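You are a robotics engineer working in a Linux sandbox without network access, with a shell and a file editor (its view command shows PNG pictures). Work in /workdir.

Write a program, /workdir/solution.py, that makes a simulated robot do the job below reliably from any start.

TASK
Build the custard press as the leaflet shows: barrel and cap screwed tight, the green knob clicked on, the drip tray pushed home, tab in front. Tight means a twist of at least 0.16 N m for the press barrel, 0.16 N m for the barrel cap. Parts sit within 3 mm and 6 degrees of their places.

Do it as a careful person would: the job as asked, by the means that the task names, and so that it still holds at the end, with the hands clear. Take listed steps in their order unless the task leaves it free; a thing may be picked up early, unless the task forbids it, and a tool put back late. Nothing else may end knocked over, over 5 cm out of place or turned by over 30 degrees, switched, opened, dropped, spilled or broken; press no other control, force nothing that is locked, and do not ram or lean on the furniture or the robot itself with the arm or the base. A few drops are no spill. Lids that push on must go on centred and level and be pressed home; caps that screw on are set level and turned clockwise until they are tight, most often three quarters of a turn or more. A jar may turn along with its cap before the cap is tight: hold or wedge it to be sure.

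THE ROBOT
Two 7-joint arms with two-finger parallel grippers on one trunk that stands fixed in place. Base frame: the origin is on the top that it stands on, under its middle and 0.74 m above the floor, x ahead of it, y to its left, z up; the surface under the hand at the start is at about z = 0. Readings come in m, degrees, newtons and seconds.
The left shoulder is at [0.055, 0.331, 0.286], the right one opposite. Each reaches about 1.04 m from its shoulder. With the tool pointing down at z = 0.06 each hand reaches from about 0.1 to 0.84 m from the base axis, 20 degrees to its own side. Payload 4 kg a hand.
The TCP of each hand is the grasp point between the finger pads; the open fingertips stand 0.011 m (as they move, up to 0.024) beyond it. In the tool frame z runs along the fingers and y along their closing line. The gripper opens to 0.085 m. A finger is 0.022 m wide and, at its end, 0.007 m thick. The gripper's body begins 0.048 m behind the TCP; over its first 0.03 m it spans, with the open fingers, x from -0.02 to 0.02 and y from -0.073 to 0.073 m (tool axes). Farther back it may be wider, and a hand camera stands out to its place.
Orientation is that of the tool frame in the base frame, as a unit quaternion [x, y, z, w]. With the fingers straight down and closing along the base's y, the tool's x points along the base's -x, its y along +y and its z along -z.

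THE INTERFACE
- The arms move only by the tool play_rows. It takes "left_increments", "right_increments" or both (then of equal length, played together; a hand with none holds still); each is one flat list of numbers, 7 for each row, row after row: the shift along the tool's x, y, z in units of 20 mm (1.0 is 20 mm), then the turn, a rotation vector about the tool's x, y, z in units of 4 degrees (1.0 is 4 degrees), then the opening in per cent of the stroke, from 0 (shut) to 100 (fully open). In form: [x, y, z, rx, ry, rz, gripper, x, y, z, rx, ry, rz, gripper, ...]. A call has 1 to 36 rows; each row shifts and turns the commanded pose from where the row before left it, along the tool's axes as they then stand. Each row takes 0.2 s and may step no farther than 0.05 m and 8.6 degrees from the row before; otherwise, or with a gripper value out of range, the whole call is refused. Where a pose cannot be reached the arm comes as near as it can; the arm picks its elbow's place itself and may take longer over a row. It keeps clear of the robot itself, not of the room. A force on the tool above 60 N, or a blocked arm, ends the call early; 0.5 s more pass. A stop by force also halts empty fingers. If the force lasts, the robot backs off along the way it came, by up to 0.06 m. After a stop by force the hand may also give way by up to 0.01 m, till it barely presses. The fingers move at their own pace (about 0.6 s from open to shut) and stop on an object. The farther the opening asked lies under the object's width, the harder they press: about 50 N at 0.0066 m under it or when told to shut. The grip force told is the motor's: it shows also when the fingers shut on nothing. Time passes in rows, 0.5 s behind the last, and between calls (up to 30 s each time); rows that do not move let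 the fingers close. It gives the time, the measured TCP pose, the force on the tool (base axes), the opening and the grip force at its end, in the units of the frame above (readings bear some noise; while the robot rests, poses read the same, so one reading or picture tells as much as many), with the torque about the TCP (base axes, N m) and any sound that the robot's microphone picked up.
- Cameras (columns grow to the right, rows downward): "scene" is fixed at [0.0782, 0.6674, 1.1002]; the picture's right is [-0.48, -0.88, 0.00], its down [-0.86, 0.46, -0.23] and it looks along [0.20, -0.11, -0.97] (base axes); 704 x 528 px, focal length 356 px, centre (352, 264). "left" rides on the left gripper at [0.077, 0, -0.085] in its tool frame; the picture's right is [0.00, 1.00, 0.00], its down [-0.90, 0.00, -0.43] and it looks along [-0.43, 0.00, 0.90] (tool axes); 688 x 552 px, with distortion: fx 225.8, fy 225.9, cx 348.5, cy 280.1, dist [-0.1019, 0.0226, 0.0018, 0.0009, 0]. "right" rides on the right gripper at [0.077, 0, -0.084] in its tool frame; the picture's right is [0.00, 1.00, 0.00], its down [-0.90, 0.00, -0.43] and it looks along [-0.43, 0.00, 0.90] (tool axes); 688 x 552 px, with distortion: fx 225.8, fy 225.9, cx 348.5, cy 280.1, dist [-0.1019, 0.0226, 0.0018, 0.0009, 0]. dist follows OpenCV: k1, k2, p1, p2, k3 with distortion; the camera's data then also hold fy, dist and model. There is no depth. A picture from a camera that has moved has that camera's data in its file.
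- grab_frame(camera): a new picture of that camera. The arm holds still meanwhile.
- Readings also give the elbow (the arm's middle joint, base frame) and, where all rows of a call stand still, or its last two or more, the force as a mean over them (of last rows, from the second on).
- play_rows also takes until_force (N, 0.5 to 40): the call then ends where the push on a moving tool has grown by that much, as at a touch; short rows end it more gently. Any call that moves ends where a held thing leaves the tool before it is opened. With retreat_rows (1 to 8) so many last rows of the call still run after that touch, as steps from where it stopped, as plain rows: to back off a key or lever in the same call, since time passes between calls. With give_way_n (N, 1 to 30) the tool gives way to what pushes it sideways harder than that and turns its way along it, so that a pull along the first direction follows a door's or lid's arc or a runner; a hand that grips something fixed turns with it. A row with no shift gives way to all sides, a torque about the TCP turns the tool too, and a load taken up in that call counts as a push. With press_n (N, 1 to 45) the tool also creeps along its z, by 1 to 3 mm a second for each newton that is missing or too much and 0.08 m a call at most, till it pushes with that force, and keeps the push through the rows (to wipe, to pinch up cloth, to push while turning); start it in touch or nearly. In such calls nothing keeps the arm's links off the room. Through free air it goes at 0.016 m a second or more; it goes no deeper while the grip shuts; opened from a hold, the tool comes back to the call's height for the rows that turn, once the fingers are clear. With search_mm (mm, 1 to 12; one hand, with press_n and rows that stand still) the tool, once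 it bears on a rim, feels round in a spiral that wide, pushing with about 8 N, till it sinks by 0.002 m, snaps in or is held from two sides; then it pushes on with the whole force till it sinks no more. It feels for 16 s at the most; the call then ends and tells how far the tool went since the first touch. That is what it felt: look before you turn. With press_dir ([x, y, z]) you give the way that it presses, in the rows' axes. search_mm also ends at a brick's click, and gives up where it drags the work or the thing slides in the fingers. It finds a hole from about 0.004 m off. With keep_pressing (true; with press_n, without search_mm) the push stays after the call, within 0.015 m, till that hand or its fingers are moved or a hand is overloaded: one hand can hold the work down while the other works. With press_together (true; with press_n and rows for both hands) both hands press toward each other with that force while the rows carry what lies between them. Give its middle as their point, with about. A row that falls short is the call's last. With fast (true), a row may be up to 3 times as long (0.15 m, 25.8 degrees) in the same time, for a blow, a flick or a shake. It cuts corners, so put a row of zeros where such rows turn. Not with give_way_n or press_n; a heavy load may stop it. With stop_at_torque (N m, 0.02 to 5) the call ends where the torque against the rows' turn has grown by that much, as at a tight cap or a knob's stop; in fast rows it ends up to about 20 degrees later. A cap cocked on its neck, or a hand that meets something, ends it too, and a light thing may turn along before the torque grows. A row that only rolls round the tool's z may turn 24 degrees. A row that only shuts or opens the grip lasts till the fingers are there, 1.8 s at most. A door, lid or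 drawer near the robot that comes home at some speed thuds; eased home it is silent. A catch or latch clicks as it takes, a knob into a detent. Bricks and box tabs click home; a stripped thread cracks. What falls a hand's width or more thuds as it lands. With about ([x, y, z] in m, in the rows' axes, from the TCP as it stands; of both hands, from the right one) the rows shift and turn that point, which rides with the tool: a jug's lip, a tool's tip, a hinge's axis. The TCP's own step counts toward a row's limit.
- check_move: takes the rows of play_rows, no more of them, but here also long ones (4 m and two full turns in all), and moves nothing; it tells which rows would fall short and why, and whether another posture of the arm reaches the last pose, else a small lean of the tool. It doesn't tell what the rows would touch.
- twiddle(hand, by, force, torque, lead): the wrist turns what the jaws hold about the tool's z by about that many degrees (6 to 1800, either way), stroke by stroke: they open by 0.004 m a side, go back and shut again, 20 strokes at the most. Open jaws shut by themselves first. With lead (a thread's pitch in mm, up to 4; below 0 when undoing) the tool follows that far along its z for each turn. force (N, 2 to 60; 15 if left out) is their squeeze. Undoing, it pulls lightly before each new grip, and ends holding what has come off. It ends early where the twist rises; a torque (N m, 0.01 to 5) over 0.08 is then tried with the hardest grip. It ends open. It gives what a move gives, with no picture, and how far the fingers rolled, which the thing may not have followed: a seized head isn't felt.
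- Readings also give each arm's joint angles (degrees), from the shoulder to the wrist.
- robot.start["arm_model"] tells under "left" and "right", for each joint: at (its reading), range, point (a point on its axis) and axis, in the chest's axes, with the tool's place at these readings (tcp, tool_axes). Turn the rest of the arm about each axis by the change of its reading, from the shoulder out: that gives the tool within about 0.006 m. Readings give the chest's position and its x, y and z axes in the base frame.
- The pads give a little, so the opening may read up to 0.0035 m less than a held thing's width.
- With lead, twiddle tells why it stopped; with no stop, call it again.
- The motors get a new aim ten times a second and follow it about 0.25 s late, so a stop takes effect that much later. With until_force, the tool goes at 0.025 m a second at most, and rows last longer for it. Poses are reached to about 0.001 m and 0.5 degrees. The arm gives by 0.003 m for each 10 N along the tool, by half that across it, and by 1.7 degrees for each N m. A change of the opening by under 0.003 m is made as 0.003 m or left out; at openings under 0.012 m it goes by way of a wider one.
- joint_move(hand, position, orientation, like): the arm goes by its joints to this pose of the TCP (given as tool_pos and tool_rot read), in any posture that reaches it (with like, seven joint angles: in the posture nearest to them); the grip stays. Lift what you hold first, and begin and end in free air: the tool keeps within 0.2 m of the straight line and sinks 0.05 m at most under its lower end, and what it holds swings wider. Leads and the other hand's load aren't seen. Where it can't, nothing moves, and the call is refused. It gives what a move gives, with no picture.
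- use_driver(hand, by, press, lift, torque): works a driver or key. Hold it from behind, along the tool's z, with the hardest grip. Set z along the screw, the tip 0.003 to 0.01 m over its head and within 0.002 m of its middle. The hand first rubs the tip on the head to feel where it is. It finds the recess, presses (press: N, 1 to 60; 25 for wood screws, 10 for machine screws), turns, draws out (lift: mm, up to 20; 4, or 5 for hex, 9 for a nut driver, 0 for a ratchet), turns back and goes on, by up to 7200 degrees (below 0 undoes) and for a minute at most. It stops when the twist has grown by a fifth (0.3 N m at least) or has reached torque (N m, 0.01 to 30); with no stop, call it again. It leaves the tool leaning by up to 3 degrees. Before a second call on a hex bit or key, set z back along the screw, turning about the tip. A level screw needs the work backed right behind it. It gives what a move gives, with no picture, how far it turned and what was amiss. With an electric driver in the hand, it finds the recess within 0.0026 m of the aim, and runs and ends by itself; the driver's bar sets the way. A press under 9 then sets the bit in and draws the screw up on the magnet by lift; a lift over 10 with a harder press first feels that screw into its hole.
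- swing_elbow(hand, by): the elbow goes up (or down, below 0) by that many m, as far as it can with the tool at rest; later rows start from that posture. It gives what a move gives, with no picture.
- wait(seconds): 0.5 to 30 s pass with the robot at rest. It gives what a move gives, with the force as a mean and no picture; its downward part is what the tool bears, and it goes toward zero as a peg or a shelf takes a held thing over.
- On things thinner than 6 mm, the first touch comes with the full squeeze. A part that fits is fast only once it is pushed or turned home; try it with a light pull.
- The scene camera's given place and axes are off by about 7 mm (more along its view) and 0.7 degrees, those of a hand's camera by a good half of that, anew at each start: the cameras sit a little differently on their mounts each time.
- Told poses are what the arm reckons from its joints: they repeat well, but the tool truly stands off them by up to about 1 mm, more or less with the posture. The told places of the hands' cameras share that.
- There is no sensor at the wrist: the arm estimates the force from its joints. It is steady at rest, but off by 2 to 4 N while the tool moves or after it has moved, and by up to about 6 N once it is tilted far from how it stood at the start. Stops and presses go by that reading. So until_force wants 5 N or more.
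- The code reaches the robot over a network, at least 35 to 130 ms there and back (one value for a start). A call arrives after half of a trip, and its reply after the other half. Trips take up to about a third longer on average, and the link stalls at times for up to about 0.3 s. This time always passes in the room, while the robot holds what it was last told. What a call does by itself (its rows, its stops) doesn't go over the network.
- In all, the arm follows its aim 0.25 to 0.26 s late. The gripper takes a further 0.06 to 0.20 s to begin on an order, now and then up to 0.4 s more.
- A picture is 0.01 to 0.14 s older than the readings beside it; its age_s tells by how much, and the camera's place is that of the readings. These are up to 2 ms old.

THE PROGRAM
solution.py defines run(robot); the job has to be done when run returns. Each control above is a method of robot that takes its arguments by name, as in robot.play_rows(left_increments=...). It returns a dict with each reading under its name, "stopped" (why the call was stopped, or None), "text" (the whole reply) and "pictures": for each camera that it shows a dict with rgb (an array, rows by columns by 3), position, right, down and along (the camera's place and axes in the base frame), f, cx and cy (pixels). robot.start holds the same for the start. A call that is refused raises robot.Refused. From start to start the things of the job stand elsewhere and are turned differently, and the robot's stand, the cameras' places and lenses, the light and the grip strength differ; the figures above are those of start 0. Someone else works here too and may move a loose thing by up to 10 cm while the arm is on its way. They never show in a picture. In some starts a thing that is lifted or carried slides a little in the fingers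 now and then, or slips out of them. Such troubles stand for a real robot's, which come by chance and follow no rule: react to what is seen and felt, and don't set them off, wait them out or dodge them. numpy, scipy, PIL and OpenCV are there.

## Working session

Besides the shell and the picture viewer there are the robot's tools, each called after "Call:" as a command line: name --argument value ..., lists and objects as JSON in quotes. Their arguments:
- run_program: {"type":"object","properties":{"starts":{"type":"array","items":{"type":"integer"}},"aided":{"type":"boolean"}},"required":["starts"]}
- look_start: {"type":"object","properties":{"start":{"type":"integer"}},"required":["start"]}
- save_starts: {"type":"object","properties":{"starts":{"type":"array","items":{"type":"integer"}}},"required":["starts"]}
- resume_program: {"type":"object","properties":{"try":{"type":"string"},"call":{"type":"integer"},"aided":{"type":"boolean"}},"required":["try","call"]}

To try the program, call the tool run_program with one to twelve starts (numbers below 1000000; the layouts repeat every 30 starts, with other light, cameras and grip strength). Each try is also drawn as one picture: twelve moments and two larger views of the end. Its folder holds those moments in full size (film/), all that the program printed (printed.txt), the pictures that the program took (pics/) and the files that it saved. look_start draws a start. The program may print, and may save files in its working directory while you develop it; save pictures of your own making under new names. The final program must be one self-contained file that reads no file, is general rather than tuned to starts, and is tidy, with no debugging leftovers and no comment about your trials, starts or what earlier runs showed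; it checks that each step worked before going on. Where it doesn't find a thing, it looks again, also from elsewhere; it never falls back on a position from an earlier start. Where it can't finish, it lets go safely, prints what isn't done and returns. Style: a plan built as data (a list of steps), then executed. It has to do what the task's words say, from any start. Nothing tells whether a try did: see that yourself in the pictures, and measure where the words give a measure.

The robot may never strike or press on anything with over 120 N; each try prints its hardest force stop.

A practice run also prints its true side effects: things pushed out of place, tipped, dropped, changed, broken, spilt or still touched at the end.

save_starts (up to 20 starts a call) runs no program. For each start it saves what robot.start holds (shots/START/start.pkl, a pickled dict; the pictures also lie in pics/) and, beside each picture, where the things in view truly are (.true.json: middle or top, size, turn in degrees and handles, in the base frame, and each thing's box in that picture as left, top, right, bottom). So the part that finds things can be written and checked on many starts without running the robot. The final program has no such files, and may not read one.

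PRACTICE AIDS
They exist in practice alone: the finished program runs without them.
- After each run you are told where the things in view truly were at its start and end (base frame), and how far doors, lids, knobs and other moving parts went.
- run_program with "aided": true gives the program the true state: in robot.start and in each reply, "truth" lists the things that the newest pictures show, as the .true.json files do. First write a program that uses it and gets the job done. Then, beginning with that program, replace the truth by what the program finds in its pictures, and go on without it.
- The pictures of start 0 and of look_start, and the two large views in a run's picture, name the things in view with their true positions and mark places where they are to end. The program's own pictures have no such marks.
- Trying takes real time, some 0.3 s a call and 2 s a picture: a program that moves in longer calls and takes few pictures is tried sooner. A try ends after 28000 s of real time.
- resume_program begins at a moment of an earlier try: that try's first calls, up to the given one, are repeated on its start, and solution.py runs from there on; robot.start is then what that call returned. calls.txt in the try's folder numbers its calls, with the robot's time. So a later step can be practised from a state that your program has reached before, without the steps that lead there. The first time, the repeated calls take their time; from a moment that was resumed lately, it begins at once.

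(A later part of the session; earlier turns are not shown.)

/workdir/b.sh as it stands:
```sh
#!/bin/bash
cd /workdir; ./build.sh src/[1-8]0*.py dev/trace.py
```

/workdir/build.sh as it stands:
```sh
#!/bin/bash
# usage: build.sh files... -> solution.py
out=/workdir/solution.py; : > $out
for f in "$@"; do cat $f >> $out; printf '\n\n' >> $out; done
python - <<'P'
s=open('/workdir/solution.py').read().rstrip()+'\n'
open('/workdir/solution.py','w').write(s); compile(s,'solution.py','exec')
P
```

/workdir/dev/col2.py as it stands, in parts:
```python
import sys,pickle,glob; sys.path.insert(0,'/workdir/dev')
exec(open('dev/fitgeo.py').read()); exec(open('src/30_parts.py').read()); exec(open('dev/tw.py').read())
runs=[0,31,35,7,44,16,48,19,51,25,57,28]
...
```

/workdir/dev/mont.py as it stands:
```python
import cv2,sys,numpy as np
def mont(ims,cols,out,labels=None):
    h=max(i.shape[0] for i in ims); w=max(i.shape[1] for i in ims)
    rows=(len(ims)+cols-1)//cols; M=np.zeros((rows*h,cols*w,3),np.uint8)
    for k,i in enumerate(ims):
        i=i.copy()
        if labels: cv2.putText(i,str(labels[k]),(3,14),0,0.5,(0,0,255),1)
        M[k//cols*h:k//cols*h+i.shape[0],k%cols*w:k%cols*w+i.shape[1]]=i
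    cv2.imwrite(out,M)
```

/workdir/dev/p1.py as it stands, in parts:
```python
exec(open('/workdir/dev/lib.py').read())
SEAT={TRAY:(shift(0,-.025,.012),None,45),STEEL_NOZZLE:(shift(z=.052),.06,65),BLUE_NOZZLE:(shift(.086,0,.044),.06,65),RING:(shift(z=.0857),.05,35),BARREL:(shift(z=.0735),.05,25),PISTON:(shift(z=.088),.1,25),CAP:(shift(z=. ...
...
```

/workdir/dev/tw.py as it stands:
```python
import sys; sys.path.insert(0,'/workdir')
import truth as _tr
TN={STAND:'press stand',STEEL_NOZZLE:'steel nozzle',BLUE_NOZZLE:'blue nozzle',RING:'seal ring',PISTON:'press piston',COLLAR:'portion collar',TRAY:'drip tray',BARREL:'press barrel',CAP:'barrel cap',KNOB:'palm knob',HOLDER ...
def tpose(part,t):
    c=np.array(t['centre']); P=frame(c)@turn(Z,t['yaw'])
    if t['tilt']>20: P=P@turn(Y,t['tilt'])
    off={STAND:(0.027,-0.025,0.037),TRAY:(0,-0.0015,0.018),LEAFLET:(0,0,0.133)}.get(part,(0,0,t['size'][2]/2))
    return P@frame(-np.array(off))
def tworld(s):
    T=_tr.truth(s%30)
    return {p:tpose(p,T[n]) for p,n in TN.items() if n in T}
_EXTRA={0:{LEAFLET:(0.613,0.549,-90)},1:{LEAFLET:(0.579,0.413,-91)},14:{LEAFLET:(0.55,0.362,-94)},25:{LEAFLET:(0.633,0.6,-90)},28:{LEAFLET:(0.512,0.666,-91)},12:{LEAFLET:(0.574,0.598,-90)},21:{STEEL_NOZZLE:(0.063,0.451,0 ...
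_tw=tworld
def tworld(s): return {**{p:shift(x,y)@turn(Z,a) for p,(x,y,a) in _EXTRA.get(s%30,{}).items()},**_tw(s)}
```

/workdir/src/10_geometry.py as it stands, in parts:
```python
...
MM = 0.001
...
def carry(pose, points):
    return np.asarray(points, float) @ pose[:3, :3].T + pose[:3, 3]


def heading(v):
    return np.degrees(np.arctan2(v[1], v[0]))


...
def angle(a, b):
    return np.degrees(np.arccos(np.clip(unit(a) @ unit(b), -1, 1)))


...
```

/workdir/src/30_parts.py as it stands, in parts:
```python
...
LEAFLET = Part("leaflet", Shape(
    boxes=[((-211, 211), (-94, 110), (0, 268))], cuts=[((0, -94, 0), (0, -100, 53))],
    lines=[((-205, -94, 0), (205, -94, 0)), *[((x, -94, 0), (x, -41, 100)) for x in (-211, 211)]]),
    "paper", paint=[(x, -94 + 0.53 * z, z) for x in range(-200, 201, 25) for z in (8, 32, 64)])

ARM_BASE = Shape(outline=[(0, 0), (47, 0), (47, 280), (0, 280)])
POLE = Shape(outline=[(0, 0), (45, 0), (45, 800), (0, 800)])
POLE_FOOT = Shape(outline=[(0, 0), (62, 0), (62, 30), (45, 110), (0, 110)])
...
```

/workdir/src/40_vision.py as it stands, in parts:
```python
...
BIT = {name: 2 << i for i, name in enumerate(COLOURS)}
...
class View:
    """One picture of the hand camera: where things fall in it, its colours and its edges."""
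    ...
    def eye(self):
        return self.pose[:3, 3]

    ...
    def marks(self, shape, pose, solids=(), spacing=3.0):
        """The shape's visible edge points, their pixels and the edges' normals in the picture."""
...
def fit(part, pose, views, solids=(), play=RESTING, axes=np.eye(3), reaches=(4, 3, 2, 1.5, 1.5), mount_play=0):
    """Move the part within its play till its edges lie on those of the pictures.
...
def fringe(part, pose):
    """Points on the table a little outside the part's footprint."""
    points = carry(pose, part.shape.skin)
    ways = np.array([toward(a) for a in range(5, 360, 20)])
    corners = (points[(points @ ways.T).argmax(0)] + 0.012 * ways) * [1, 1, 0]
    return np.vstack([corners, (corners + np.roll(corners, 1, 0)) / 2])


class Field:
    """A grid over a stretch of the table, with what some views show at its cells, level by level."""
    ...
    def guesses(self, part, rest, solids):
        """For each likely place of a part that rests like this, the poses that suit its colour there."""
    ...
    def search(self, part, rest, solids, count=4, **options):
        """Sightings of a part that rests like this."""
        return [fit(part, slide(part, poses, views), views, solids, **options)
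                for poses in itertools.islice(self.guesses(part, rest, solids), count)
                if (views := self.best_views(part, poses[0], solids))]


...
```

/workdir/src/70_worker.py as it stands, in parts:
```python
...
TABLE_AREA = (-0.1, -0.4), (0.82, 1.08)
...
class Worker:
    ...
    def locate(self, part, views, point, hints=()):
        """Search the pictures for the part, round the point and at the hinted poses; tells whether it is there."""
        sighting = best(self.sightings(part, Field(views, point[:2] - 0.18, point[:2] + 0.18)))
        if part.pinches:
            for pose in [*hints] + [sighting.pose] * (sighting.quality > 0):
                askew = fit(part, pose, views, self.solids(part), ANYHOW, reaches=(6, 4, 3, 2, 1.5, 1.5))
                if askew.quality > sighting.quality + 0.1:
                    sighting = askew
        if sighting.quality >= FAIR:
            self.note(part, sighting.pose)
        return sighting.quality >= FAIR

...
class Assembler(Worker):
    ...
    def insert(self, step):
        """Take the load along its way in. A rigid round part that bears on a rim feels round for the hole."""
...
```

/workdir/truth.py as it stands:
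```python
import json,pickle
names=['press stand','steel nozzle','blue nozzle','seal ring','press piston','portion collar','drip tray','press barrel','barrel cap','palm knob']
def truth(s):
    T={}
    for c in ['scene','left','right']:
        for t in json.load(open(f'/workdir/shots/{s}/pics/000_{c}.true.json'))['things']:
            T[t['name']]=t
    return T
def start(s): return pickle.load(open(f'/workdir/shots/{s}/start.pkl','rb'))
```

```bash
cd /workdir && cat > dev/lib.py <<'E'
import sys,pickle,glob,time,os; sys.path.insert(0,'/workdir/dev'); os.environ['OMP_NUM_THREADS']=os.environ['OPENBLAS_NUM_THREADS']='1'
from mont import mont
for f in sorted(glob.glob('/workdir/src/[1-8]*.py')): exec(compile(open(f).read(),f,'exec'))
exec(open('/workdir/dev/tw.py').read())
cv2.setNumThreads(1)
np.set_printoptions(precision=1,suppress=True,linewidth=170)
BYNAME={p.name:p for p in TN}
def records(run):
    out=[]
    with open(f'/workdir/runs/{run}/views.pkl','rb') as f:
        while True:
            try: out.append(pickle.load(f))
            except (EOFError,pickle.UnpicklingError): return out
def mk(r,mount=None):
    v=View({**r['pic'],'rgb':cv2.imdecode(r['pic']['rgb'],1)},r['tool'],r['width'],r['table'],r['mount'] if mount is None else mount)
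    v.poses={BYNAME[n]:T for n,T in r['poses'].items()}; v.load=r['load'] and (BYNAME[r['load'][0]],r['load'][1]); v.n=r['n']; v.seated=r['seated']
    return v
def load(run,idx=None):
    R=records(run); m=R[-1]['mount']
    return [mk(R[i],m) for i in (range(len(R)) if idx is None else idx)]
def ab(T): return '%s tilt %.1f yaw %.0f' % (T[:3, 3] * 1000, angle(T[:3, 2], Z), heading(T[:3, 0]))
PAL=dict(table=(60,90,60),cream=(230,220,150),grey=(170,170,190),paper=(255,255,255),black=(40,40,90),wood=(150,100,50),red=(255,0,0),orange=(255,150,0),green=(0,255,0),blue=(0,80,255))
def labimg(v):
    im=np.zeros(v.rgb.shape,np.uint8); im[v.labels>0]=(120,0,120)
    for n,c in PAL.items(): im[v.labels&BIT[n]>0]=c[::-1]
    im[v.labels==0]=v.rgb[v.labels==0][:,::-1]//2+20
    return im
def overlay(v,items,zoom=1,crop=None,solids=()):
    lo,hi=np.array([0,0]),np.array(v.rgb.shape[1::-1]); U=[np.zeros((0,2))]
    for p,T in items: U.append(v.marks(p.shape,T,[(q.shape,W) for q,W in items if q is not p]+list(solids))[1])
    U=np.vstack(U)
    if isinstance(crop,tuple): lo,hi=np.array(crop[:2]),np.array(crop[2:])
    elif crop and len(U): lo=np.maximum(U.min(0)-crop,0).astype(int); hi=(U.max(0)+crop).astype(int)
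    im=cv2.resize(v.rgb[lo[1]:hi[1],lo[0]:hi[0],::-1],None,fx=zoom,fy=zoom,interpolation=cv2.INTER_CUBIC)
    for u in (U-lo+0.5)*zoom-0.5: cv2.circle(im,tuple(np.round(u).astype(int)),1 if zoom>1 else 0,(255,0,255),-1)
    return im
def known(v): return list(v.poses.items())+([(v.load[0],v.tool@v.load[1])] if v.load else [])
E
cat > dev/sv.py <<'E'
# sv.py run pic... [-z zoom] : pictures (1-based as in log p#) with the believed poses drawn
exec(open('/workdir/dev/lib.py').read())
a=sys.argv[1:]; zoom=1; crop=None; raw='-r' in a; lab='-l' in a; a=[x for x in a if x not in('-r','-l')]
if '-z' in a: i=a.index('-z'); zoom=int(a[i+1]); crop=(344-344//zoom,330-276//zoom,344+344//zoom,330+276//zoom); del a[i:i+2]
idx=[int(x)-1 for x in a[1:]]; V=load(a[0],idx)
mont([labimg(v) if lab else overlay(v,[] if raw else known(v),zoom,crop) for v in V],min(len(V),2 if len(V)<5 else 3),'/workdir/v/a.png',[f'p{i+1} call {v.n}' for i,v in zip(idx,V)])
E
cat > /tmp/t.py <<'E'
exec(open('/workdir/dev/lib.py').read())
V=load('020_start0',range(10)); W=tworld(0)
mont([cv2.resize(i,None,fx=.7,fy=.7,interpolation=cv2.INTER_AREA) for k in (1,2,3,7,8,9) for i in (overlay(V[k],[(LEAFLET,W[LEAFLET])]),labimg(V[k]))],4,'/workdir/v/a.png')
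f=Field(V,*TABLE_AREA)
for g in itertools.islice(f.guesses(LEAFLET,np.eye(4),[]),5): print(len(g),[ab(p) for p in g][:12])
print(fit(LEAFLET,W[LEAFLET],V)[0], ab(fit(LEAFLET,W[LEAFLET],V)[1]))
E
python /tmp/t.py
```

```text
10 ['[580. 556.   0.] tilt 0.0 yaw 100', '[576. 548.   0.] tilt 0.0 yaw 104', '[560. 548.   0.] tilt 0.0 yaw 108', '[544. 540.   0.] tilt 0.0 yaw 112', '[532. 528.   0.] tilt 0.0 yaw 116', '[528. 496.   0.] tilt 0.0 yaw 120', '[532. 516.   0.] tilt 0.0 yaw 124', '[524. 512.   0.] tilt 0.0 yaw 128', '[516. 528.   0.] tilt 0.0 yaw 132', '[512. 520.   0.] tilt 0.0 yaw 136']
20 ['[500.  -4.   0.] tilt 0.0 yaw 20', '[600. -56.   0.] tilt 0.0 yaw 32', '[608. -64.   0.] tilt 0.0 yaw 36', '[604. -44.   0.] tilt 0.0 yaw 40', '[608. -40.   0.] tilt 0.0 yaw 44', '[516. -72.   0.] tilt 0.0 yaw 48', '[520. -76.   0.] tilt 0.0 yaw 52', '[532. -48.   0.] tilt 0.0 yaw 56', '[540. -36.   0.] tilt 0.0 yaw 60', '[536. -52.   0.] tilt 0.0 yaw 64', '[524. -40.   0.] tilt 0.0 yaw 68', '[572. -24.   0.] tilt 0.0 yaw 72']
7 ['[  40. -160.    0.] tilt 0.0 yaw -104', '[  36. -160.    0.] tilt 0.0 yaw -100', '[  16. -168.    0.] tilt 0.0 yaw -96', '[  -8. -164.    0.] tilt 0.0 yaw -80', '[ -24. -160.    0.] tilt 0.0 yaw -76', '[ -36. -160.    0.] tilt 0.0 yaw -72', '[ -44. -156.    0.] tilt 0.0 yaw -68']
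5 ['[   0. -308.    0.] tilt 0.0 yaw -112', '[ -16. -352.    0.] tilt 0.0 yaw -108', '[   0. -336.    0.] tilt 0.0 yaw -104', '[   0. -336.    0.] tilt 0.0 yaw -100', '[  16. -304.    0.] tilt 0.0 yaw -96']
17 ['[-52. 872.   0.] tilt 0.0 yaw 120', '[-32. 876.   0.] tilt 0.0 yaw 124', '[-40. 884.   0.] tilt 0.0 yaw 128', '[-28. 888.   0.] tilt 0.0 yaw 132', '[-52. 924.   0.] tilt 0.0 yaw 136', '[-44. 948.   0.] tilt 0.0 yaw 140', '[-56. 944.   0.] tilt 0.0 yaw 144', '[-40. 948.   0.] tilt 0.0 yaw 148', '[  4. 916.   0.] tilt 0.0 yaw 152', '[ 36. 924.   0.] tilt 0.0 yaw 156', '[-28. 948.   0.] tilt 0.0 yaw 160', '[  4. 936.   0.] tilt 0.0 yaw 164']
0.6547673518481921 [613.2 549.2   0. ] tilt 0.0 yaw -91
```

View /workdir/v/a.png

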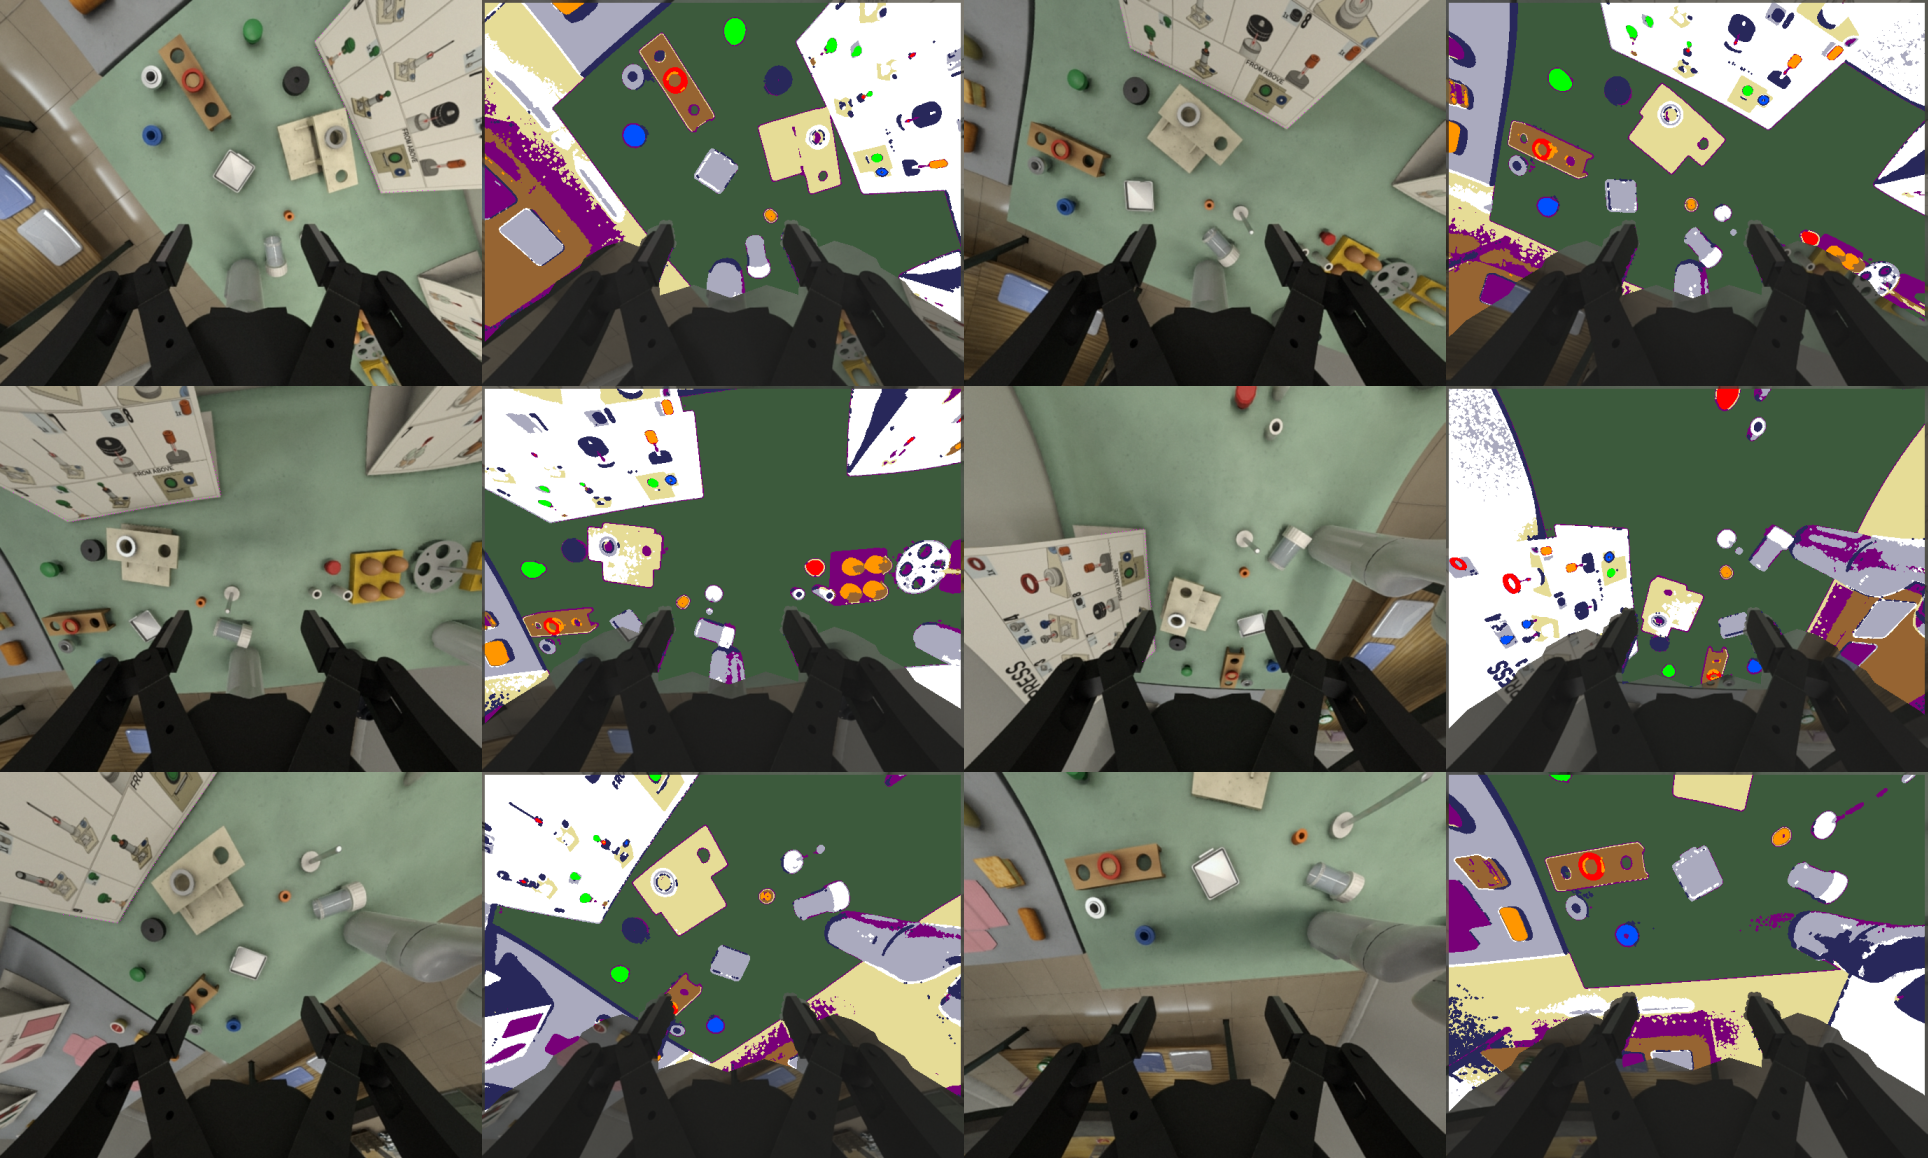

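```bash
cd /workdir && python - <<'P'
p='src/40_vision.py'; s=open(p).read()
s=s.replace('''    """Points on the table a little outside the part's footprint."""
''','''    """Points on the table a little outside the part's footprint."""
    if part is LEAFLET:
        return carry(pose, LEAFLET_FRONT)
''')
open(p,'w').write(s)
p='src/30_parts.py'; s=open(p).read()
s=s.replace('''
ARM_BASE =''','''LEAFLET_FRONT = MM * np.array([(x, -104, 0) for x in range(-200, 201, 25)]
                              + [(x, y, 0) for x in (-221, 221) for y in (-90, -75, -60, -45)])

ARM_BASE =''')
open(p,'w').write(s)
p='src/70_worker.py'; s=open(p).read()
s=s.replace("for pose in [*hints] + [sighting.pose] * (sighting.quality > 0):","for pose in [*hints, sighting.pose] if sighting.quality else hints:")
open(p,'w').write(s)
P
cat > /tmp/t.py <<'E'
exec(open('/workdir/dev/lib.py').read())
for s in (0,3):
    V=load(f'020_start{s}',range(10)); W=tworld(s)
    f=Field(V,*TABLE_AREA); print(ab(W[LEAFLET]))
    for x in f.search(LEAFLET,np.eye(4),[]): print('%.2f'%x.quality,ab(x.pose))
E
python /tmp/t.py; ./b.sh
```

```text
[613. 549.   0.] tilt 0.0 yaw -90
0.64 [612.3 548.9   0. ] tilt 0.0 yaw -90
0.25 [838.1 179.4   0. ] tilt 0.0 yaw -91
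0.28 [ 635.5 -103.4    0. ] tilt 0.0 yaw -90
0.04 [-103.8 -138.4    0. ] tilt 0.0 yaw 68Traceback (most recent call last):
  File "/tmp/t.py", line 4, in <module>
    f=Field(V,*TABLE_AREA); print(ab(W[LEAFLET]))
                                     ~^^^^^^^^^
KeyError: <__main__.Part object at 0x7fb34735f200>
```

Call:
run_program --starts '[0,3]'

```text
start 0: the program ran to its end; ended at 1039 s after 507 calls; force stops 0; side effects: none; picture: runs/021_start0/film.png
truly, at the start (base frame, m): press stand middle [0.395, 0.535, 0.037], turned -104.0 degrees; steel nozzle middle [0.162, 0.883, 0.018], turned 28.0 degrees; blue nozzle middle [0.085, 0.781, 0.018], turned 164.0 degrees; seal ring middle [0.235, 0.815, 0.046], turned 90.0 degrees; press piston middle [0.275, 0.342, 0.062], turned 84.0 degrees; portion collar middle [0.26, 0.427, 0.01], turned -109.0 degrees; drip tray middle [0.201, 0.604, 0.018], turned 114.0 degrees; press barrel middle [0.171, 0.352, 0.028], turned 68.0 degrees; barrel cap middle [0.435, 0.705, 0.009], turned 97.0 degrees; palm knob middle [0.4, 0.841, 0.016], turned 64.0 degrees; brown egg middle [0.314, -0.016, 0.036], turned 90.0 degrees; lifting knob middle [0.32, 0.08, 0.018], turned 90.0 degrees; long sleeve middle [0.255, 0.06, 0.03], turned 90.0 degrees; brown egg middle [0.246, -0.016, 0.036], turned 90.0 degrees; brown egg middle [0.314, -0.084, 0.036], turned 90.0 degrees; short sleeve middle [0.255, 0.123, 0.015], turned 90.0 degrees
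truly, at the end (base frame, m): press stand middle [0.393, 0.537, 0.037], turned -109.0 degrees; blue nozzle middle [0.399, 0.473, 0.059], turned 97.0 degrees; portion collar middle [0.426, 0.555, 0.18], turned -97.0 degrees; drip tray middle [0.419, 0.556, 0.03], turned -108.0 degrees; press barrel middle [0.426, 0.555, 0.114], turned -138.0 degrees; barrel cap middle [0.426, 0.555, 0.161], turned 87.0 degrees; palm knob middle [0.426, 0.555, 0.214], turned -45.0 degrees; long sleeve middle [0.255, 0.06, 0.03], turned 90.0 degrees; short sleeve middle [0.255, 0.123, 0.015], turned 90.0 degrees; lifting knob middle [0.32, 0.08, 0.018], turned 90.0 degrees; brown egg middle [0.246, -0.016, 0.036], turned 90.0 degrees; brown egg middle [0.314, -0.016, 0.036], turned 90.0 degrees; brown egg middle [0.314, -0.084, 0.036], turned 90.0 degrees; egg holder middle [0.28, -0.05, 0.011], turned -90.0 degrees; brown egg middle [0.246, -0.084, 0.036], turned 90.0 degrees
truly, parts that move: pink snack box right inner wall turns from 90 (shut) to 0 (open) degrees: 0 at the start, 0 to 0 on the way, 0 at the end; pink snack box right wall top turns from 90 (shut) to 0 (open) degrees: 0 at the start, 0 to 0 on the way, 0 at the end
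Trouble: the drip tray does not come to lie in line.
Trouble: the seal ring is not in its place.
Trouble: there is no room to take the seal ring this way.
Trouble: the seal ring is not in the fingers.
Trouble: stopped in row 1 (left hand): the held thing left the tool; the commanded pose is now the measured one.
Trouble: the seal ring does not come to lie in line.
Trouble: the arm fell short.
The custard press is built.

start 3: the program ran to its end; ended at 890 s after 384 calls; force stops 0; side effects: none; picture: runs/021_start3/film.png
truly, at the start (base frame, m): press stand middle [0.277, 0.597, 0.037], turned -90.0 degrees; steel nozzle middle [0.419, 0.866, 0.018], turned -2.0 degrees; blue nozzle middle [0.126, 0.56, 0.018], turned 11.0 degrees; seal ring middle [0.127, 0.776, 0.046], turned 97.0 degrees; press piston middle [0.451, 0.439, 0.062], turned 0.0 degrees; portion collar middle [0.394, 0.551, 0.01], turned -138.0 degrees; drip tray middle [0.241, 0.435, 0.018], turned -56.0 degrees; press barrel middle [0.308, 0.32, 0.048], turned 103.0 degrees; barrel cap middle [0.419, 0.691, 0.009], turned 74.0 degrees; palm knob middle [0.41, 0.797, 0.016], turned 99.0 degrees; nozzle holder middle [0.127, 0.776, 0.023], turned -83.0 degrees; brown egg middle [0.314, -0.016, 0.036], turned 90.0 degrees; lifting knob middle [0.32, 0.08, 0.018], turned 90.0 degrees; long sleeve middle [0.255, 0.06, 0.03], turned 90.0 degrees; brown egg middle [0.246, -0.016, 0.036], turned 90.0 degrees; brown egg middle [0.314, -0.084, 0.036], turned 90.0 degrees
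truly, at the end (base frame, m): press stand middle [0.274, 0.598, 0.037], turned -94.0 degrees; blue nozzle middle [0.295, 0.537, 0.059], turned -82.0 degrees; press piston middle [0.301, 0.624, 0.15], turned -35.0 degrees; portion collar middle [0.301, 0.623, 0.18], turned -171.0 degrees; drip tray middle [0.294, 0.623, 0.03], turned -94.0 degrees; press barrel middle [0.301, 0.623, 0.114], turned 179.0 degrees; barrel cap middle [0.301, 0.623, 0.161], turned 40.0 degrees; palm knob middle [0.301, 0.624, 0.214], turned 65.0 degrees; long sleeve middle [0.255, 0.06, 0.03], turned 90.0 degrees; short sleeve middle [0.255, 0.123, 0.015], turned 90.0 degrees; lifting knob middle [0.32, 0.08, 0.018], turned 90.0 degrees; brown egg middle [0.246, -0.016, 0.036], turned 90.0 degrees; brown egg middle [0.314, -0.016, 0.036], turned 90.0 degrees; brown egg middle [0.314, -0.084, 0.036], turned 90.0 degrees; brown egg middle [0.246, -0.084, 0.036], turned 90.0 degrees; egg holder middle [0.28, -0.05, 0.011], turned -90.0 degrees
truly, parts that move: pink snack box right lid wing turns from 90 (shut) to 0 (open) degrees: 0 at the start, 0 to 0 on the way, 0 at the end; pink snack box right inner wall turns from 90 (shut) to 0 (open) degrees: 0 at the start, 0 to 0 on the way, 0 at the end
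Trouble: the drip tray cannot be fitted in this grip.
Trouble: the drip tray does not go in.
Trouble: the arm fell short.
The custard press is built.
```

```bash
cd /workdir; grep -v "joints allow a turn about the tool's z of: \[[-0-9., ]*\]\"\] F" runs/021_start3/log.txt | sed -e 's/ tilt 0.0//g' -e 's/  */ /g' | cut -c1-230 | tail -n +22
```

```text
[34 p16 84s c35] locate steel nozzle -> False 
[38 p18 100s c36] sightings steel nozzle -> 0.71 [419.3 865.9 0. ] yaw 0 | 0.20 [412.5 837.8 6.8] tilt 58.0 yaw 79 next [0.19, 0.16, 0.11]
[38 p18 100s c37] locate steel nozzle -> True [419.3 865.9 0. ] yaw 0
[38 p18 100s c37] assemble drip tray
[38 p18 100s c37] find drip tray
[43 p20 115s c37] confirm barrel -> True q 0.51 moved [-1.3 3.2]
[43 p20 115s c38] sightings drip tray -> 0.53 [242.5 436.1 0. ] yaw -56 | 0.02 [311.6 309.6 0. ] yaw -166 next [0.0]
[43 p20 115s c39] locate drip tray -> True [242.5 436.1 0. ] yaw -56
[43 p20 115s c39] pick drip tray
[45 p21 123s c39] confirm blue nozzle -> True q 0.70 moved [ 1. -0.7]
[45 p21 123s c39] confirm barrel -> True q 0.42 moved [ 1.2 -1.7]
[52 p22 131s c40] grasp drip tray -> cost 4.5 lean 15/15 w 31.9 held [48.5 -0. 33. ]
[54 p23 133s c40] inspect -> tight 0.42 [ 0. 0.3 -0. ] p-0.0 free 0.52 [ 0.7 -0. 0.9] p-0.6 took [ 0.7 -0. 0.9] p-0.6 at [187.1 -59.6 29. ] tilt 0.6
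[54 p23 133s c40] insert drip tray
[56 p24 136s c42] inspect -> tight 0.42 [0. 0.2 0. ] p-0.0 free 0.49 [ 0.2 0.5 -0.7] p-0.1 took [-0.7 0.3 3.9] p-1.1 at [ 0.4 -82.1 45.9] tilt 1.3
[58 p25 140s c44] inspect -> tight 0.45 [-0. 0.3 0. ] p0.0 free 0.49 [-0.2 0.3 0. ] p-0.3 took [-3.4 0.5 1.6] p2.2 at [ 0.4 -82.8 25.9] tilt 2.1
[60 p26 145s c46] inspect -> tight 0.21 [-0. 0.7 0. ] p-0.0 free 0.34 [ 1.3 0.9 -2.6] p1.4 took [ 0.9 -0.1 -6.5] p7.7 at [ -0.2 -74.5 56.7] tilt 7.8
[62 p27 149s c49] inspect -> tight 0.25 [-0. 0.3 0. ] p0.0 free 0.35 [-0.6 0.2 -1. ] p0.8 took [-3.8 -0.1 -4.7] p9.5 at [ -0.4 -78.5 57.2] tilt 9.8
[62 p27 149s c49] confirm stand -> True q 0.37 moved [-0.2 0.4]
[62 p27 149s c49] !! insert the drip tray cannot be fitted in this grip
[62 p27 149s c49] !! assemble the drip tray cannot be fitted in this grip
[62 p27 149s c49] recover 
[64 p28 153s c51] inspect -> tight 0.34 [-0. -0.5 0. ] p-0.0 free 0.49 [ 1.9 -0.3 -1. ] p-2.3 took [ 1.9 -0.3 -1. ] p-2.3 at [ 0. -77.4 86.3] tilt 7.0
[64 p28 153s c51] set_down 
[66 p29 160s c53] inspect -> tight 0.37 [0. 0.4 0. ] p-0.0 free 0.48 [ 1. -0.2 -2.2] p0.8 took [ 1. -0.2 -2.2] p0.8 at [357.1 119.3 29.2] tilt 0.7
[68 p29 167s c53] . play_rows {'until_force': 6} ["stopped in row 12 (left hand): the force on the tool changed by as much as was asked; the commanded pose now lies on the row's line, as far along as the tool got"] F [ 1. -0.5 1.5
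[70 p29 170s c53] assemble drip tray
[70 p29 170s c53] find drip tray
[74 p31 176s c54] confirm barrel -> True q 0.39 moved [ 0.5 -1.5]
[74 p31 176s c55] sightings drip tray -> 0.56 [421.7 268.2 0. ] yaw -0 | 0.02 [308. 334.4 0. ] yaw -3 next [0.01, 0.0]
[74 p31 176s c56] locate drip tray -> True [420.7 268.1 -1.5] tilt 0.6 yaw -1
[74 p31 176s c56] pick drip tray
[76 p32 183s c56] confirm drip tray -> True q 0.64 moved [ 0.7 -0.5]
[76 p32 183s c56] confirm barrel -> True q 0.44 moved [0.4 0.1]
[83 p33 191s c56] grasp drip tray -> cost 0.2 lean 1/0 w 31.9 held [43.1 0.3 44.9]
[85 p34 193s c57] inspect -> tight 0.49 [-0. -0.6 0. ] p0.0 free 0.55 [ 0.2 -0.2 0.9] p-2.5 took [ 0.2 -0.2 0.9] p-2.5 at [356.9 119. 28. ] tilt 2.6
[85 p34 193s c57] insert drip tray
[87 p35 199s c57] inspect -> tight 0.43 [-0. -0.1 -0. ] p-0.0 free 0.58 [-0.6 0.9 -0.2] p1.4 took [-0.6 0.9 -0.2] p1.4 at [ 0.9 -79.8 46. ] tilt 1.5
[89 p36 201s c57] inspect -> tight 0.58 [0. 0.6 0. ] p0.0 free 0.59 [0.2 0.5 0.1] p0.2 took [0. 0.6 0. ] p0.0 at [ -0.2 -79. 23.2] tilt 0.5
[93 p36 207s c57] . play_rows {'until_force': 6} ["stopped in row 12 (left hand): the force on the tool changed by as much as was asked; the commanded pose now lies on the row's line, as far along as the tool got"] F [1.6 0.2 2.9]
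[94 p36 211s c57] !! insert the drip tray does not go in
[94 p36 211s c57] !! assemble the drip tray does not go in
[94 p36 211s c57] recover 
[96 p37 212s c58] inspect -> tight 0.46 [-0. -0.6 0. ] p0.0 free 0.58 [-0.6 -0.4 -0.3] p1.5 took [-0.6 -0.4 -0.3] p1.5 at [ -0.2 -80.3 77.2] tilt 1.5
[96 p37 212s c58] set_down 
[98 p38 217s c58] inspect -> tight 0.59 [ 0. -1. 0.] p0.0 free 0.64 [-0.3 -0.8 0.5] p0.7 took [ 0. -1. 0.] p0.0 at [-176.9 -22.3 29.2] tilt 0.1
[102 p38 226s c58] assemble drip tray
[102 p38 226s c58] find drip tray
[106 p40 231s c60] sightings drip tray -> 0.63 [279.5 802.5 0. ] yaw 0 | 0.01 [432.7 891.1 0. ] yaw -45 next [0.01, 0.01]
[106 p40 231s c61] locate drip tray -> True [279.5 802.5 0. ] yaw 0
[106 p40 231s c61] pick drip tray
[115 p42 245s c61] grasp drip tray -> cost 0.0 lean 0/0 w 31.9 held [42.7 0.2 44.2]
[117 p43 247s c62] inspect -> tight 0.48 [ 0. 0.2 -0. ] p-0.0 free 0.58 [-0.4 0.8 1.7] p-0.8 took [-0.4 0.8 1.7] p-0.8 at [-178.1 -20.5 28.7] tilt 1.0
[117 p43 247s c62] insert drip tray
[119 p44 252s c64] inspect -> tight 0.36 [-0. -0.4 0. ] p-0.0 free 0.49 [-0.9 -0.1 0.9] p1.9 took [-0.5 0.3 2.4] p0.3 at [ 1.2 -80.9 44.7] tilt 0.5
[121 p45 255s c64] inspect -> tight 0.59 [ 0. 0.2 -0. ] p0.0 free 0.59 [ 0.1 0.3 -0.1] p0.0 took [ 0. 0.2 -0. ] p0.0 at [ 0.6 -79.1 24.6] tilt 0.2
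[127 p45 266s c64] insert drip tray -> [ 0.4 -25.1 12.8]
[139 p48 286s c65] check drip tray q 0.49 [ 0.2 -5. 12.1] tilt 1.3
[139 p48 286s c65] assemble steel nozzle
[139 p48 286s c65] find steel nozzle
[143 p50 295s c65] confirm knob -> True q 0.83 moved [-1.2 -0.2]
[143 p50 295s c66] confirm barrel cap -> True q 0.79 moved [-1.1 -0. ]
[143 p50 295s c67] sightings steel nozzle -> 0.71 [418.9 866.2 0. ] yaw 0 | 0.25 [447.7 851.5 6.8] tilt 58.0 yaw 153 next [0.19, 0.17, 0.16]
[143 p50 295s c67] locate steel nozzle -> True [418.9 866.2 0. ] yaw 0
[143 p50 295s c67] pick steel nozzle
[152 p52 310s c68] grasp steel nozzle -> cost 0.9 lean 0/0 w 46.0 held [-0. 0.2 46.8]
[154 p53 312s c68] inspect -> tight 0.47 [ 0. -0.2 0. ] p-0.0 free 0.57 [ 0.3 -0.2 0.1] p0.1 took [ 0.3 -0.2 0.1] p0.1 at [-243.1 118.3 29.9] tilt 0.1
[154 p53 312s c68] insert steel nozzle
[156 p54 315s c68] inspect -> tight 0.46 [ 0. 0.3 -0. ] p0.0 free 0.54 [0.2 0.3 0. ] p-0.5 took [0.2 0.3 0. ] p-0.5 at [ 1.5 -1.7 104.3] tilt 0.2
[158 p55 317s c68] inspect -> tight 0.43 [ 0. 0.3 -0. ] p0.0 free 0.51 [ 0.5 0.4 -0.2] p0.2 took [ 0.5 0.4 -0.2] p0.2 at [ 1.2 -1. 79.1]
[162 p55 323s c68] insert steel nozzle -> [ 0.3 -0.3 51.8] tilt 0.1
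[168 p57 332s c69] check steel nozzle q 0.74 [-0.3 -0.4 49. ] tilt 0.2
[168 p57 332s c69] assemble blue nozzle
[168 p57 332s c69] find blue nozzle
[172 p59 337s c69] sightings blue nozzle -> 0.76 [126.3 559.8 0. ] yaw -0 | 0.18 [101.1 545.6 6.8] tilt 58.0 yaw 30 next [0.13]
[172 p59 337s c70] locate blue nozzle -> True [126.3 559.8 0. ] yaw -0
[172 p59 337s c70] pick blue nozzle
[181 p61 349s c70] grasp blue nozzle -> cost 3.4 lean 5/5 w 46.4 held [ 2.8 0.4 46.1]
[183 p62 351s c70] inspect -> tight 0.32 [ 0. -0.4 0. ] p0.0 free 0.64 [ 0.8 -0.9 -0.2] p-0.1 took [ 0.8 -0.9 -0.2] p-0.1 at [ 62.8 -176.6 29.9] tilt 0.3
[183 p62 351s c70] insert blue nozzle
[185 p63 356s c71] inspect -> tight 0.55 [-0. 1. -0.] p-0.0 free 0.60 [-0.2 1.1 -0.3] p-0.3 took [-0. 1. -0.] p-0.0 at [87. -0.6 96.4] tilt 0.5
[187 p64 358s c71] inspect -> tight 0.60 [ 0. 0.2 -0. ] p0.0 free 0.63 [ 0.2 0.2 -0.2] p-0.2 took [ 0. 0.2 -0. ] p0.0 at [86.2 -1.2 71.6] tilt 0.4
[191 p64 364s c71] insert blue nozzle -> [86.6 -1.4 44.1] tilt 0.1
[197 p66 372s c72] check blue nozzle q 0.75 [86.1 -0.1 41.3] tilt 0.4
[197 p66 372s c72] assemble seal ring
[197 p66 372s c72] find seal ring
[201 p68 380s c73] sightings seal ring -> 0.72 [126.4 776.9 43. ] yaw 0 | 0.01 [161.6 806.8 43. ] yaw -0 next [0.01, 0.0, 0.0]
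[201 p68 380s c73] locate seal ring -> True [126.4 776.9 43. ] yaw 0
[201 p68 380s c73] pick seal ring
[203 p69 387s c73] confirm seal ring -> True q 0.75 moved [ 0.7 -0.5]
[210 p70 395s c73] . play_rows {} ['stopped in row 1 (left hand): the held thing left the tool; the commanded pose is now the measured one'] F [0.8 2. 1.4]
[210 p70 395s c73] grasp seal ring -> cost 2.6 lean 0/0 w 40.3 held [ 0.3 0. 19.9]
[212 p71 397s c73] inspect -> tight 0.37 [-0. -0. 0.] p0.0 free 0.52 [-1.7 0.1 1.2] p0.9 took [-1.7 0.1 1.2] p0.9 at [-153.3 -175.9 72.1] tilt 0.9
[212 p71 397s c73] insert seal ring
[214 p72 400s c74] inspect -> tight 0.36 [0. 0.5 0. ] p0.1 free 0.47 [0.2 0.2 0.8] p-0.9 took [-0.4 0.2 2. ] p-3.0 at [ -0.3 0.1 114.3] tilt 3.4
[216 p73 402s c75] inspect -> tight 0.46 [-0. -0.1 0. ] p-0.1 free 0.52 [-0.6 -0.3 0.1] p1.1 took [-0. -0.1 0. ] p0.0 at [-0.3 -0.2 90.7] tilt 0.2
[220 p73 406s c75] insert seal ring -> [-0.1 -0.5 86.5] tilt 0.2
[226 p75 414s c75] check seal ring q 0.79 [ 0.5 0.3 81.7] tilt 0.9
[226 p75 414s c75] assemble barrel
[226 p75 414s c75] find barrel
[230 p77 420s c77] sightings barrel -> 0.51 [308.1 319.4 0. ] yaw -0 | 0.16 [313.4 323.3 95. ] tilt 180.0 yaw -180 next [0.09, 0.09, 0.02]
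[230 p77 420s c77] locate barrel -> True [308.1 319.4 0. ] yaw -0
[230 p77 420s c77] pick barrel
[235 p79 432s c78] confirm barrel -> True q 0.49 moved [-0. -0.1]
[239 p79 436s c78] grasp barrel -> cost 0.7 lean 0/0 w 46.8 held [ 0. 0.1 80.6]
[241 p80 438s c78] inspect -> tight 0.45 [-0. -0.5 0. ] p-0.0 free 0.54 [-0.8 -0.8 1.2] p0.1 took [-0.8 -0.8 1.2] p0.1 at [304.9 6.4 29.2] tilt 0.2
[241 p80 438s c78] insert barrel
[243 p81 442s c78] inspect -> tight 0.42 [-0. 0.9 -0. ] p0.0 free 0.50 [-0.2 0.7 -0.5] p-0.7 took [-0.2 0.7 -0.5] p-0.7 at [ -0.1 -2.3 120. ] tilt 0.7
[245 p82 444s c79] inspect -> tight 0.48 [-0. -0.1 0. ] p-0.0 free 0.53 [-0.1 -0.2 -0.3] p-0.1 took [-0. -0.1 0. ] p-0.0 at [ 0.3 -0.5 94.2] tilt 0.2
[249 p82 450s c79] . play_rows {'until_force': 6} ["stopped in row 11 (left hand): the force on the tool changed by as much as was asked; the commanded pose now lies on the row's line, as far along as the tool got"] F [2.8 0.5 2.7
[249 p82 450s c79] insert barrel -> [ 0.1 0.4 72. ] tilt 0.3
[250 p82 519s c79] . twiddle {'hand': 'left', 'by': 1200, 'force': 30, 'torque': 0.3, 'lead': 2} ['fingers rolled: 850.0', 'strokes: 6'] F [ 1.6 1.6 -0.2]
[251 p82 558s c79] . twiddle {'hand': 'left', 'by': 1200, 'force': 30, 'torque': 0.3, 'lead': 2} ['fingers rolled: 218.0', 'strokes: 4', 'stopped: the twist at the wrist rose to the torque asked for'] F [0.3 2.4 0.5]
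[252 p82 570s c79] . twiddle {'hand': 'left', 'by': 1200, 'force': 30, 'torque': 0.3, 'lead': 2} ['fingers rolled: 1.0', 'strokes: 2', 'stopped: the twist at the wrist rose to the torque asked for'] F [ 2.8 -0.2 0.4]
[257 p84 577s c79] confirm stand -> True q 0.84 moved [-1.3 -0.7]
[257 p84 577s c80] check barrel q 0.64 [ 0.2 0.1 65.1] tilt 0.3
[257 p84 577s c80] assemble piston
[257 p84 577s c80] find piston
[261 p86 582s c81] sightings piston -> 0.79 [450.9 438.7 0. ] yaw -0 | 0.13 [460.8 441.5 22.2] tilt 98.0 yaw 20 next [0.12, 0.09, 0.07]
[261 p86 582s c81] locate piston -> True [450.9 438.7 0. ] yaw -0
[261 p86 582s c81] pick piston
[270 p88 596s c81] grasp piston -> cost 0.0 lean 0/0 w 10.1 held [ -1. 0.1 119.8]
[272 p89 597s c81] inspect -> tight 0.77 [-0. 0.2 -0. ] p-0.0 free 0.81 [-0.2 0.3 1.2] p-0.4 took [-0. 0.2 -0. ] p-0.0 at [179.3 157.6 30.5] tilt 0.1
[272 p89 597s c81] insert piston
[274 p90 601s c82] inspect -> tight 0.62 [-0. 0.7 0. ] p-0.0 free 0.66 [-0.1 0.7 1.2] p-0.4 took [-0. 0.7 0. ] p-0.0 at [ 1.4 -0.8 192.3] tilt 0.1
[276 p91 603s c82] inspect -> tight 0.65 [-0. -0.3 -0. ] p-0.0 free 0.70 [ 0.1 -0.3 1.1] p-0.5 took [-0. -0.3 -0. ] p-0.0 at [ 0.5 -0.4 166.9] tilt 0.1
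[281 p91 616s c82] . play_rows {'until_force': 6} ["stopped in row 5 (left hand): the force on the tool changed by as much as was asked; the commanded pose now lies on the row's line, as far along as the tool got"] F [1.2 1.6 2.4]
[281 p91 616s c82] insert piston -> [-0.6 -0.6 88.3] tilt 0.2
[287 p93 624s c83] check piston q 0.60 [-0.3 -0.4 88.3] tilt 0.5
[287 p93 624s c83] assemble barrel cap
[287 p93 624s c83] find barrel cap
[291 p95 630s c83] confirm knob -> True q 0.78 moved [0.7 0.7]
[291 p95 630s c85] sightings barrel cap -> 0.78 [419.7 691.5 0. ] yaw -0 | 0.43 [419.6 691.5 17.8] tilt 180.0 yaw 180 next [0.08, 0.08, 0.08]
[291 p95 630s c85] locate barrel cap -> True [419.7 691.5 0. ] yaw -0
[291 p95 630s c85] pick barrel cap
[300 p97 643s c85] grasp barrel cap -> cost 0.3 lean 0/0 w 57.1 held [ 0.1 -0.1 24.2]
[302 p98 645s c85] inspect -> tight 0.46 [-0. 0.2 0. ] p-0.0 free 0.60 [-0. 0.3 -0.7] p0.4 took [-0. 0.3 -0.7] p0.4 at [-71.8 117.1 30.8] tilt 0.4
[302 p98 645s c85] insert barrel cap
[304 p99 648s c86] inspect -> tight 0.50 [ 0. -0.1 -0. ] p0.0 free 0.63 [0.1 0.1 0.5] p0.3 took [0.1 0.1 0.5] p0.3 at [ 0.3 0.4 237. ] tilt 0.4
[306 p100 650s c86] inspect -> tight 0.57 [-0. 0.4 0. ] p-0.0 free 0.62 [ 0. 0.4 -0.4] p-0.0 took [-0. 0.4 0. ] p-0.0 at [ 0.4 0.6 212.1] tilt 0.4
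[310 p100 660s c86] . play_rows {'until_force': 6} ["stopped in row 29 (left hand): the force on the tool changed by as much as was asked; the commanded pose now lies on the row's line, as far along as the tool got"] F [0.8 1.5 1.
[310 p100 660s c86] insert barrel cap -> [ 0.2 0.3 158. ] tilt 0.6
[311 p100 728s c86] . twiddle {'hand': 'left', 'by': 1200, 'force': 30, 'torque': 0.3, 'lead': 2} ['fingers rolled: 870.0', 'strokes: 6'] F [0.2 2.6 1.2]
[312 p100 766s c86] . twiddle {'hand': 'left', 'by': 1200, 'force': 30, 'torque': 0.3, 'lead': 2} ['fingers rolled: 193.0', 'strokes: 4', 'stopped: the twist at the wrist rose to the torque asked for'] F [0.6 1.5 1.2]
[313 p100 778s c86] . twiddle {'hand': 'left', 'by': 1200, 'force': 30, 'torque': 0.3, 'lead': 2} ['fingers rolled: 1.0', 'strokes: 2', 'stopped: the twist at the wrist rose to the torque asked for'] F [1.9 0.5 0.7]
[318 p102 785s c87] check barrel cap q 0.69 [ 0.7 -0.2 151.8] tilt 3.6
[318 p102 785s c87] assemble collar
[318 p102 785s c87] find collar
[322 p104 790s c88] sightings collar -> 0.64 [394.4 550.9 0. ] yaw 0 | 0.22 [406. 550.9 11.8] tilt 90.0 yaw -175 next []
[322 p104 790s c88] locate collar -> True [394.4 550.9 0. ] yaw 0
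[322 p104 790s c88] pick collar
[331 p106 802s c88] grasp collar -> cost 1.5 lean 0/0 w 23.1 held [-0.2 0.2 29.9]
[333 p107 804s c88] inspect -> tight 0.27 [ 0. -0.4 0. ] p0.0 free 0.39 [ 1.9 0.2 -2.6] p-0.2 took [ 1.9 0.2 -2.6] p-0.2 at [ 65.3 100.4 32.9] tilt 0.2
[333 p107 804s c88] insert collar
[335 p108 807s c89] inspect -> tight 0.35 [0. 0.1 0. ] p-0.0 free 0.44 [-1.2 -0.1 2.6] p0.9 took [-1.8 -0.2 3.7] p1.0 at [ -1.3 -1.2 238.2] tilt 1.0
[337 p109 809s c89] inspect -> tight 0.44 [0. 0.2 0. ] p-0.0 free 0.46 [ 0.6 0.3 -0.5] p-0.3 took [0. 0.2 0. ] p-0.0 at [ -0.4 0.3 216.7] tilt 0.2
[341 p109 818s c90] insert collar -> [ 0.3 1.3 168.7] tilt 0.3
[347 p111 828s c90] check collar q 0.74 [ 0.3 0.1 169.5] tilt 1.1
[347 p111 828s c90] assemble knob
[347 p111 828s c90] find knob
[351 p113 835s c91] sightings knob -> 0.79 [409.9 797.6 0. ] yaw 0 | 0.25 [430.5 802.4 10.8] tilt 64.0 yaw -165 next [0.25, 0.15]
[351 p113 835s c91] locate knob -> True [409.9 797.6 0. ] yaw 0
[351 p113 835s c91] pick knob
[360 p115 850s c91] grasp knob -> cost 0.0 lean 0/0 w 41.2 held [-0.2 -0.5 39.3]
[362 p116 852s c91] inspect -> tight 0.64 [-0. 0.9 0. ] p-0.0 free 0.68 [-0.2 0.8 0.2] p-0.8 took [-0. 0.9 0. ] p-0.0 at [-180.8 96.1 30.6] tilt 0.2
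[362 p116 852s c91] insert knob
[364 p117 856s c92] inspect -> tight 0.38 [ 0. -0.1 -0. ] p-0.0 free 0.58 [0.1 0.3 0.6] p-0.4 took [0.1 0.3 0.6] p-0.4 at [ 1.5 0.9 241. ] tilt 0.7
[366 p118 858s c92] inspect -> tight 0.51 [-0. -0. 0.] p0.0 free 0.59 [ 0.1 -0.1 -0.4] p-0.3 took [ 0.1 -0.1 -0.4] p-0.3 at [ 1.5 1.6 217.1] tilt 0.4
[370 p118 864s c92] . play_rows {'until_force': 6} ["stopped in row 11 (left hand): the force on the tool changed by as much as was asked; the commanded pose now lies on the row's line, as far along as the tool got"] F [1.5 1.9 2.
[370 p118 864s c92] insert knob -> [ 0.5 0.6 199.5] tilt 0.2
[371 p118 866s c92] . play_rows {'press_n': 20} ['heard: snap'] F [-0.1 2.3 20.8]
[371 p118 866s c92] press -> [ 0.3 1.3 198.3] tilt 0.3
[373 p118 870s c92] !! assemble the arm fell short
[373 p118 870s c92] recover 
[375 p118 873s c92] assemble knob
[375 p118 873s c92] find knob
[379 p120 876s c97] sightings knob -> 0.12 [267.3 695.2 45.8] tilt 64.0 yaw -77 | 0.12 [267.3 695.2 45.8] tilt 64.0 yaw -77 next [0.1, 0.08, 0.07]
[379 p120 876s c97] locate knob -> True [300.9 623.1 197.9] tilt 0.7 yaw -95
[383 p122 886s c98] check knob q 0.73 [ 0.2 0.9 198.2] tilt 0.3
```

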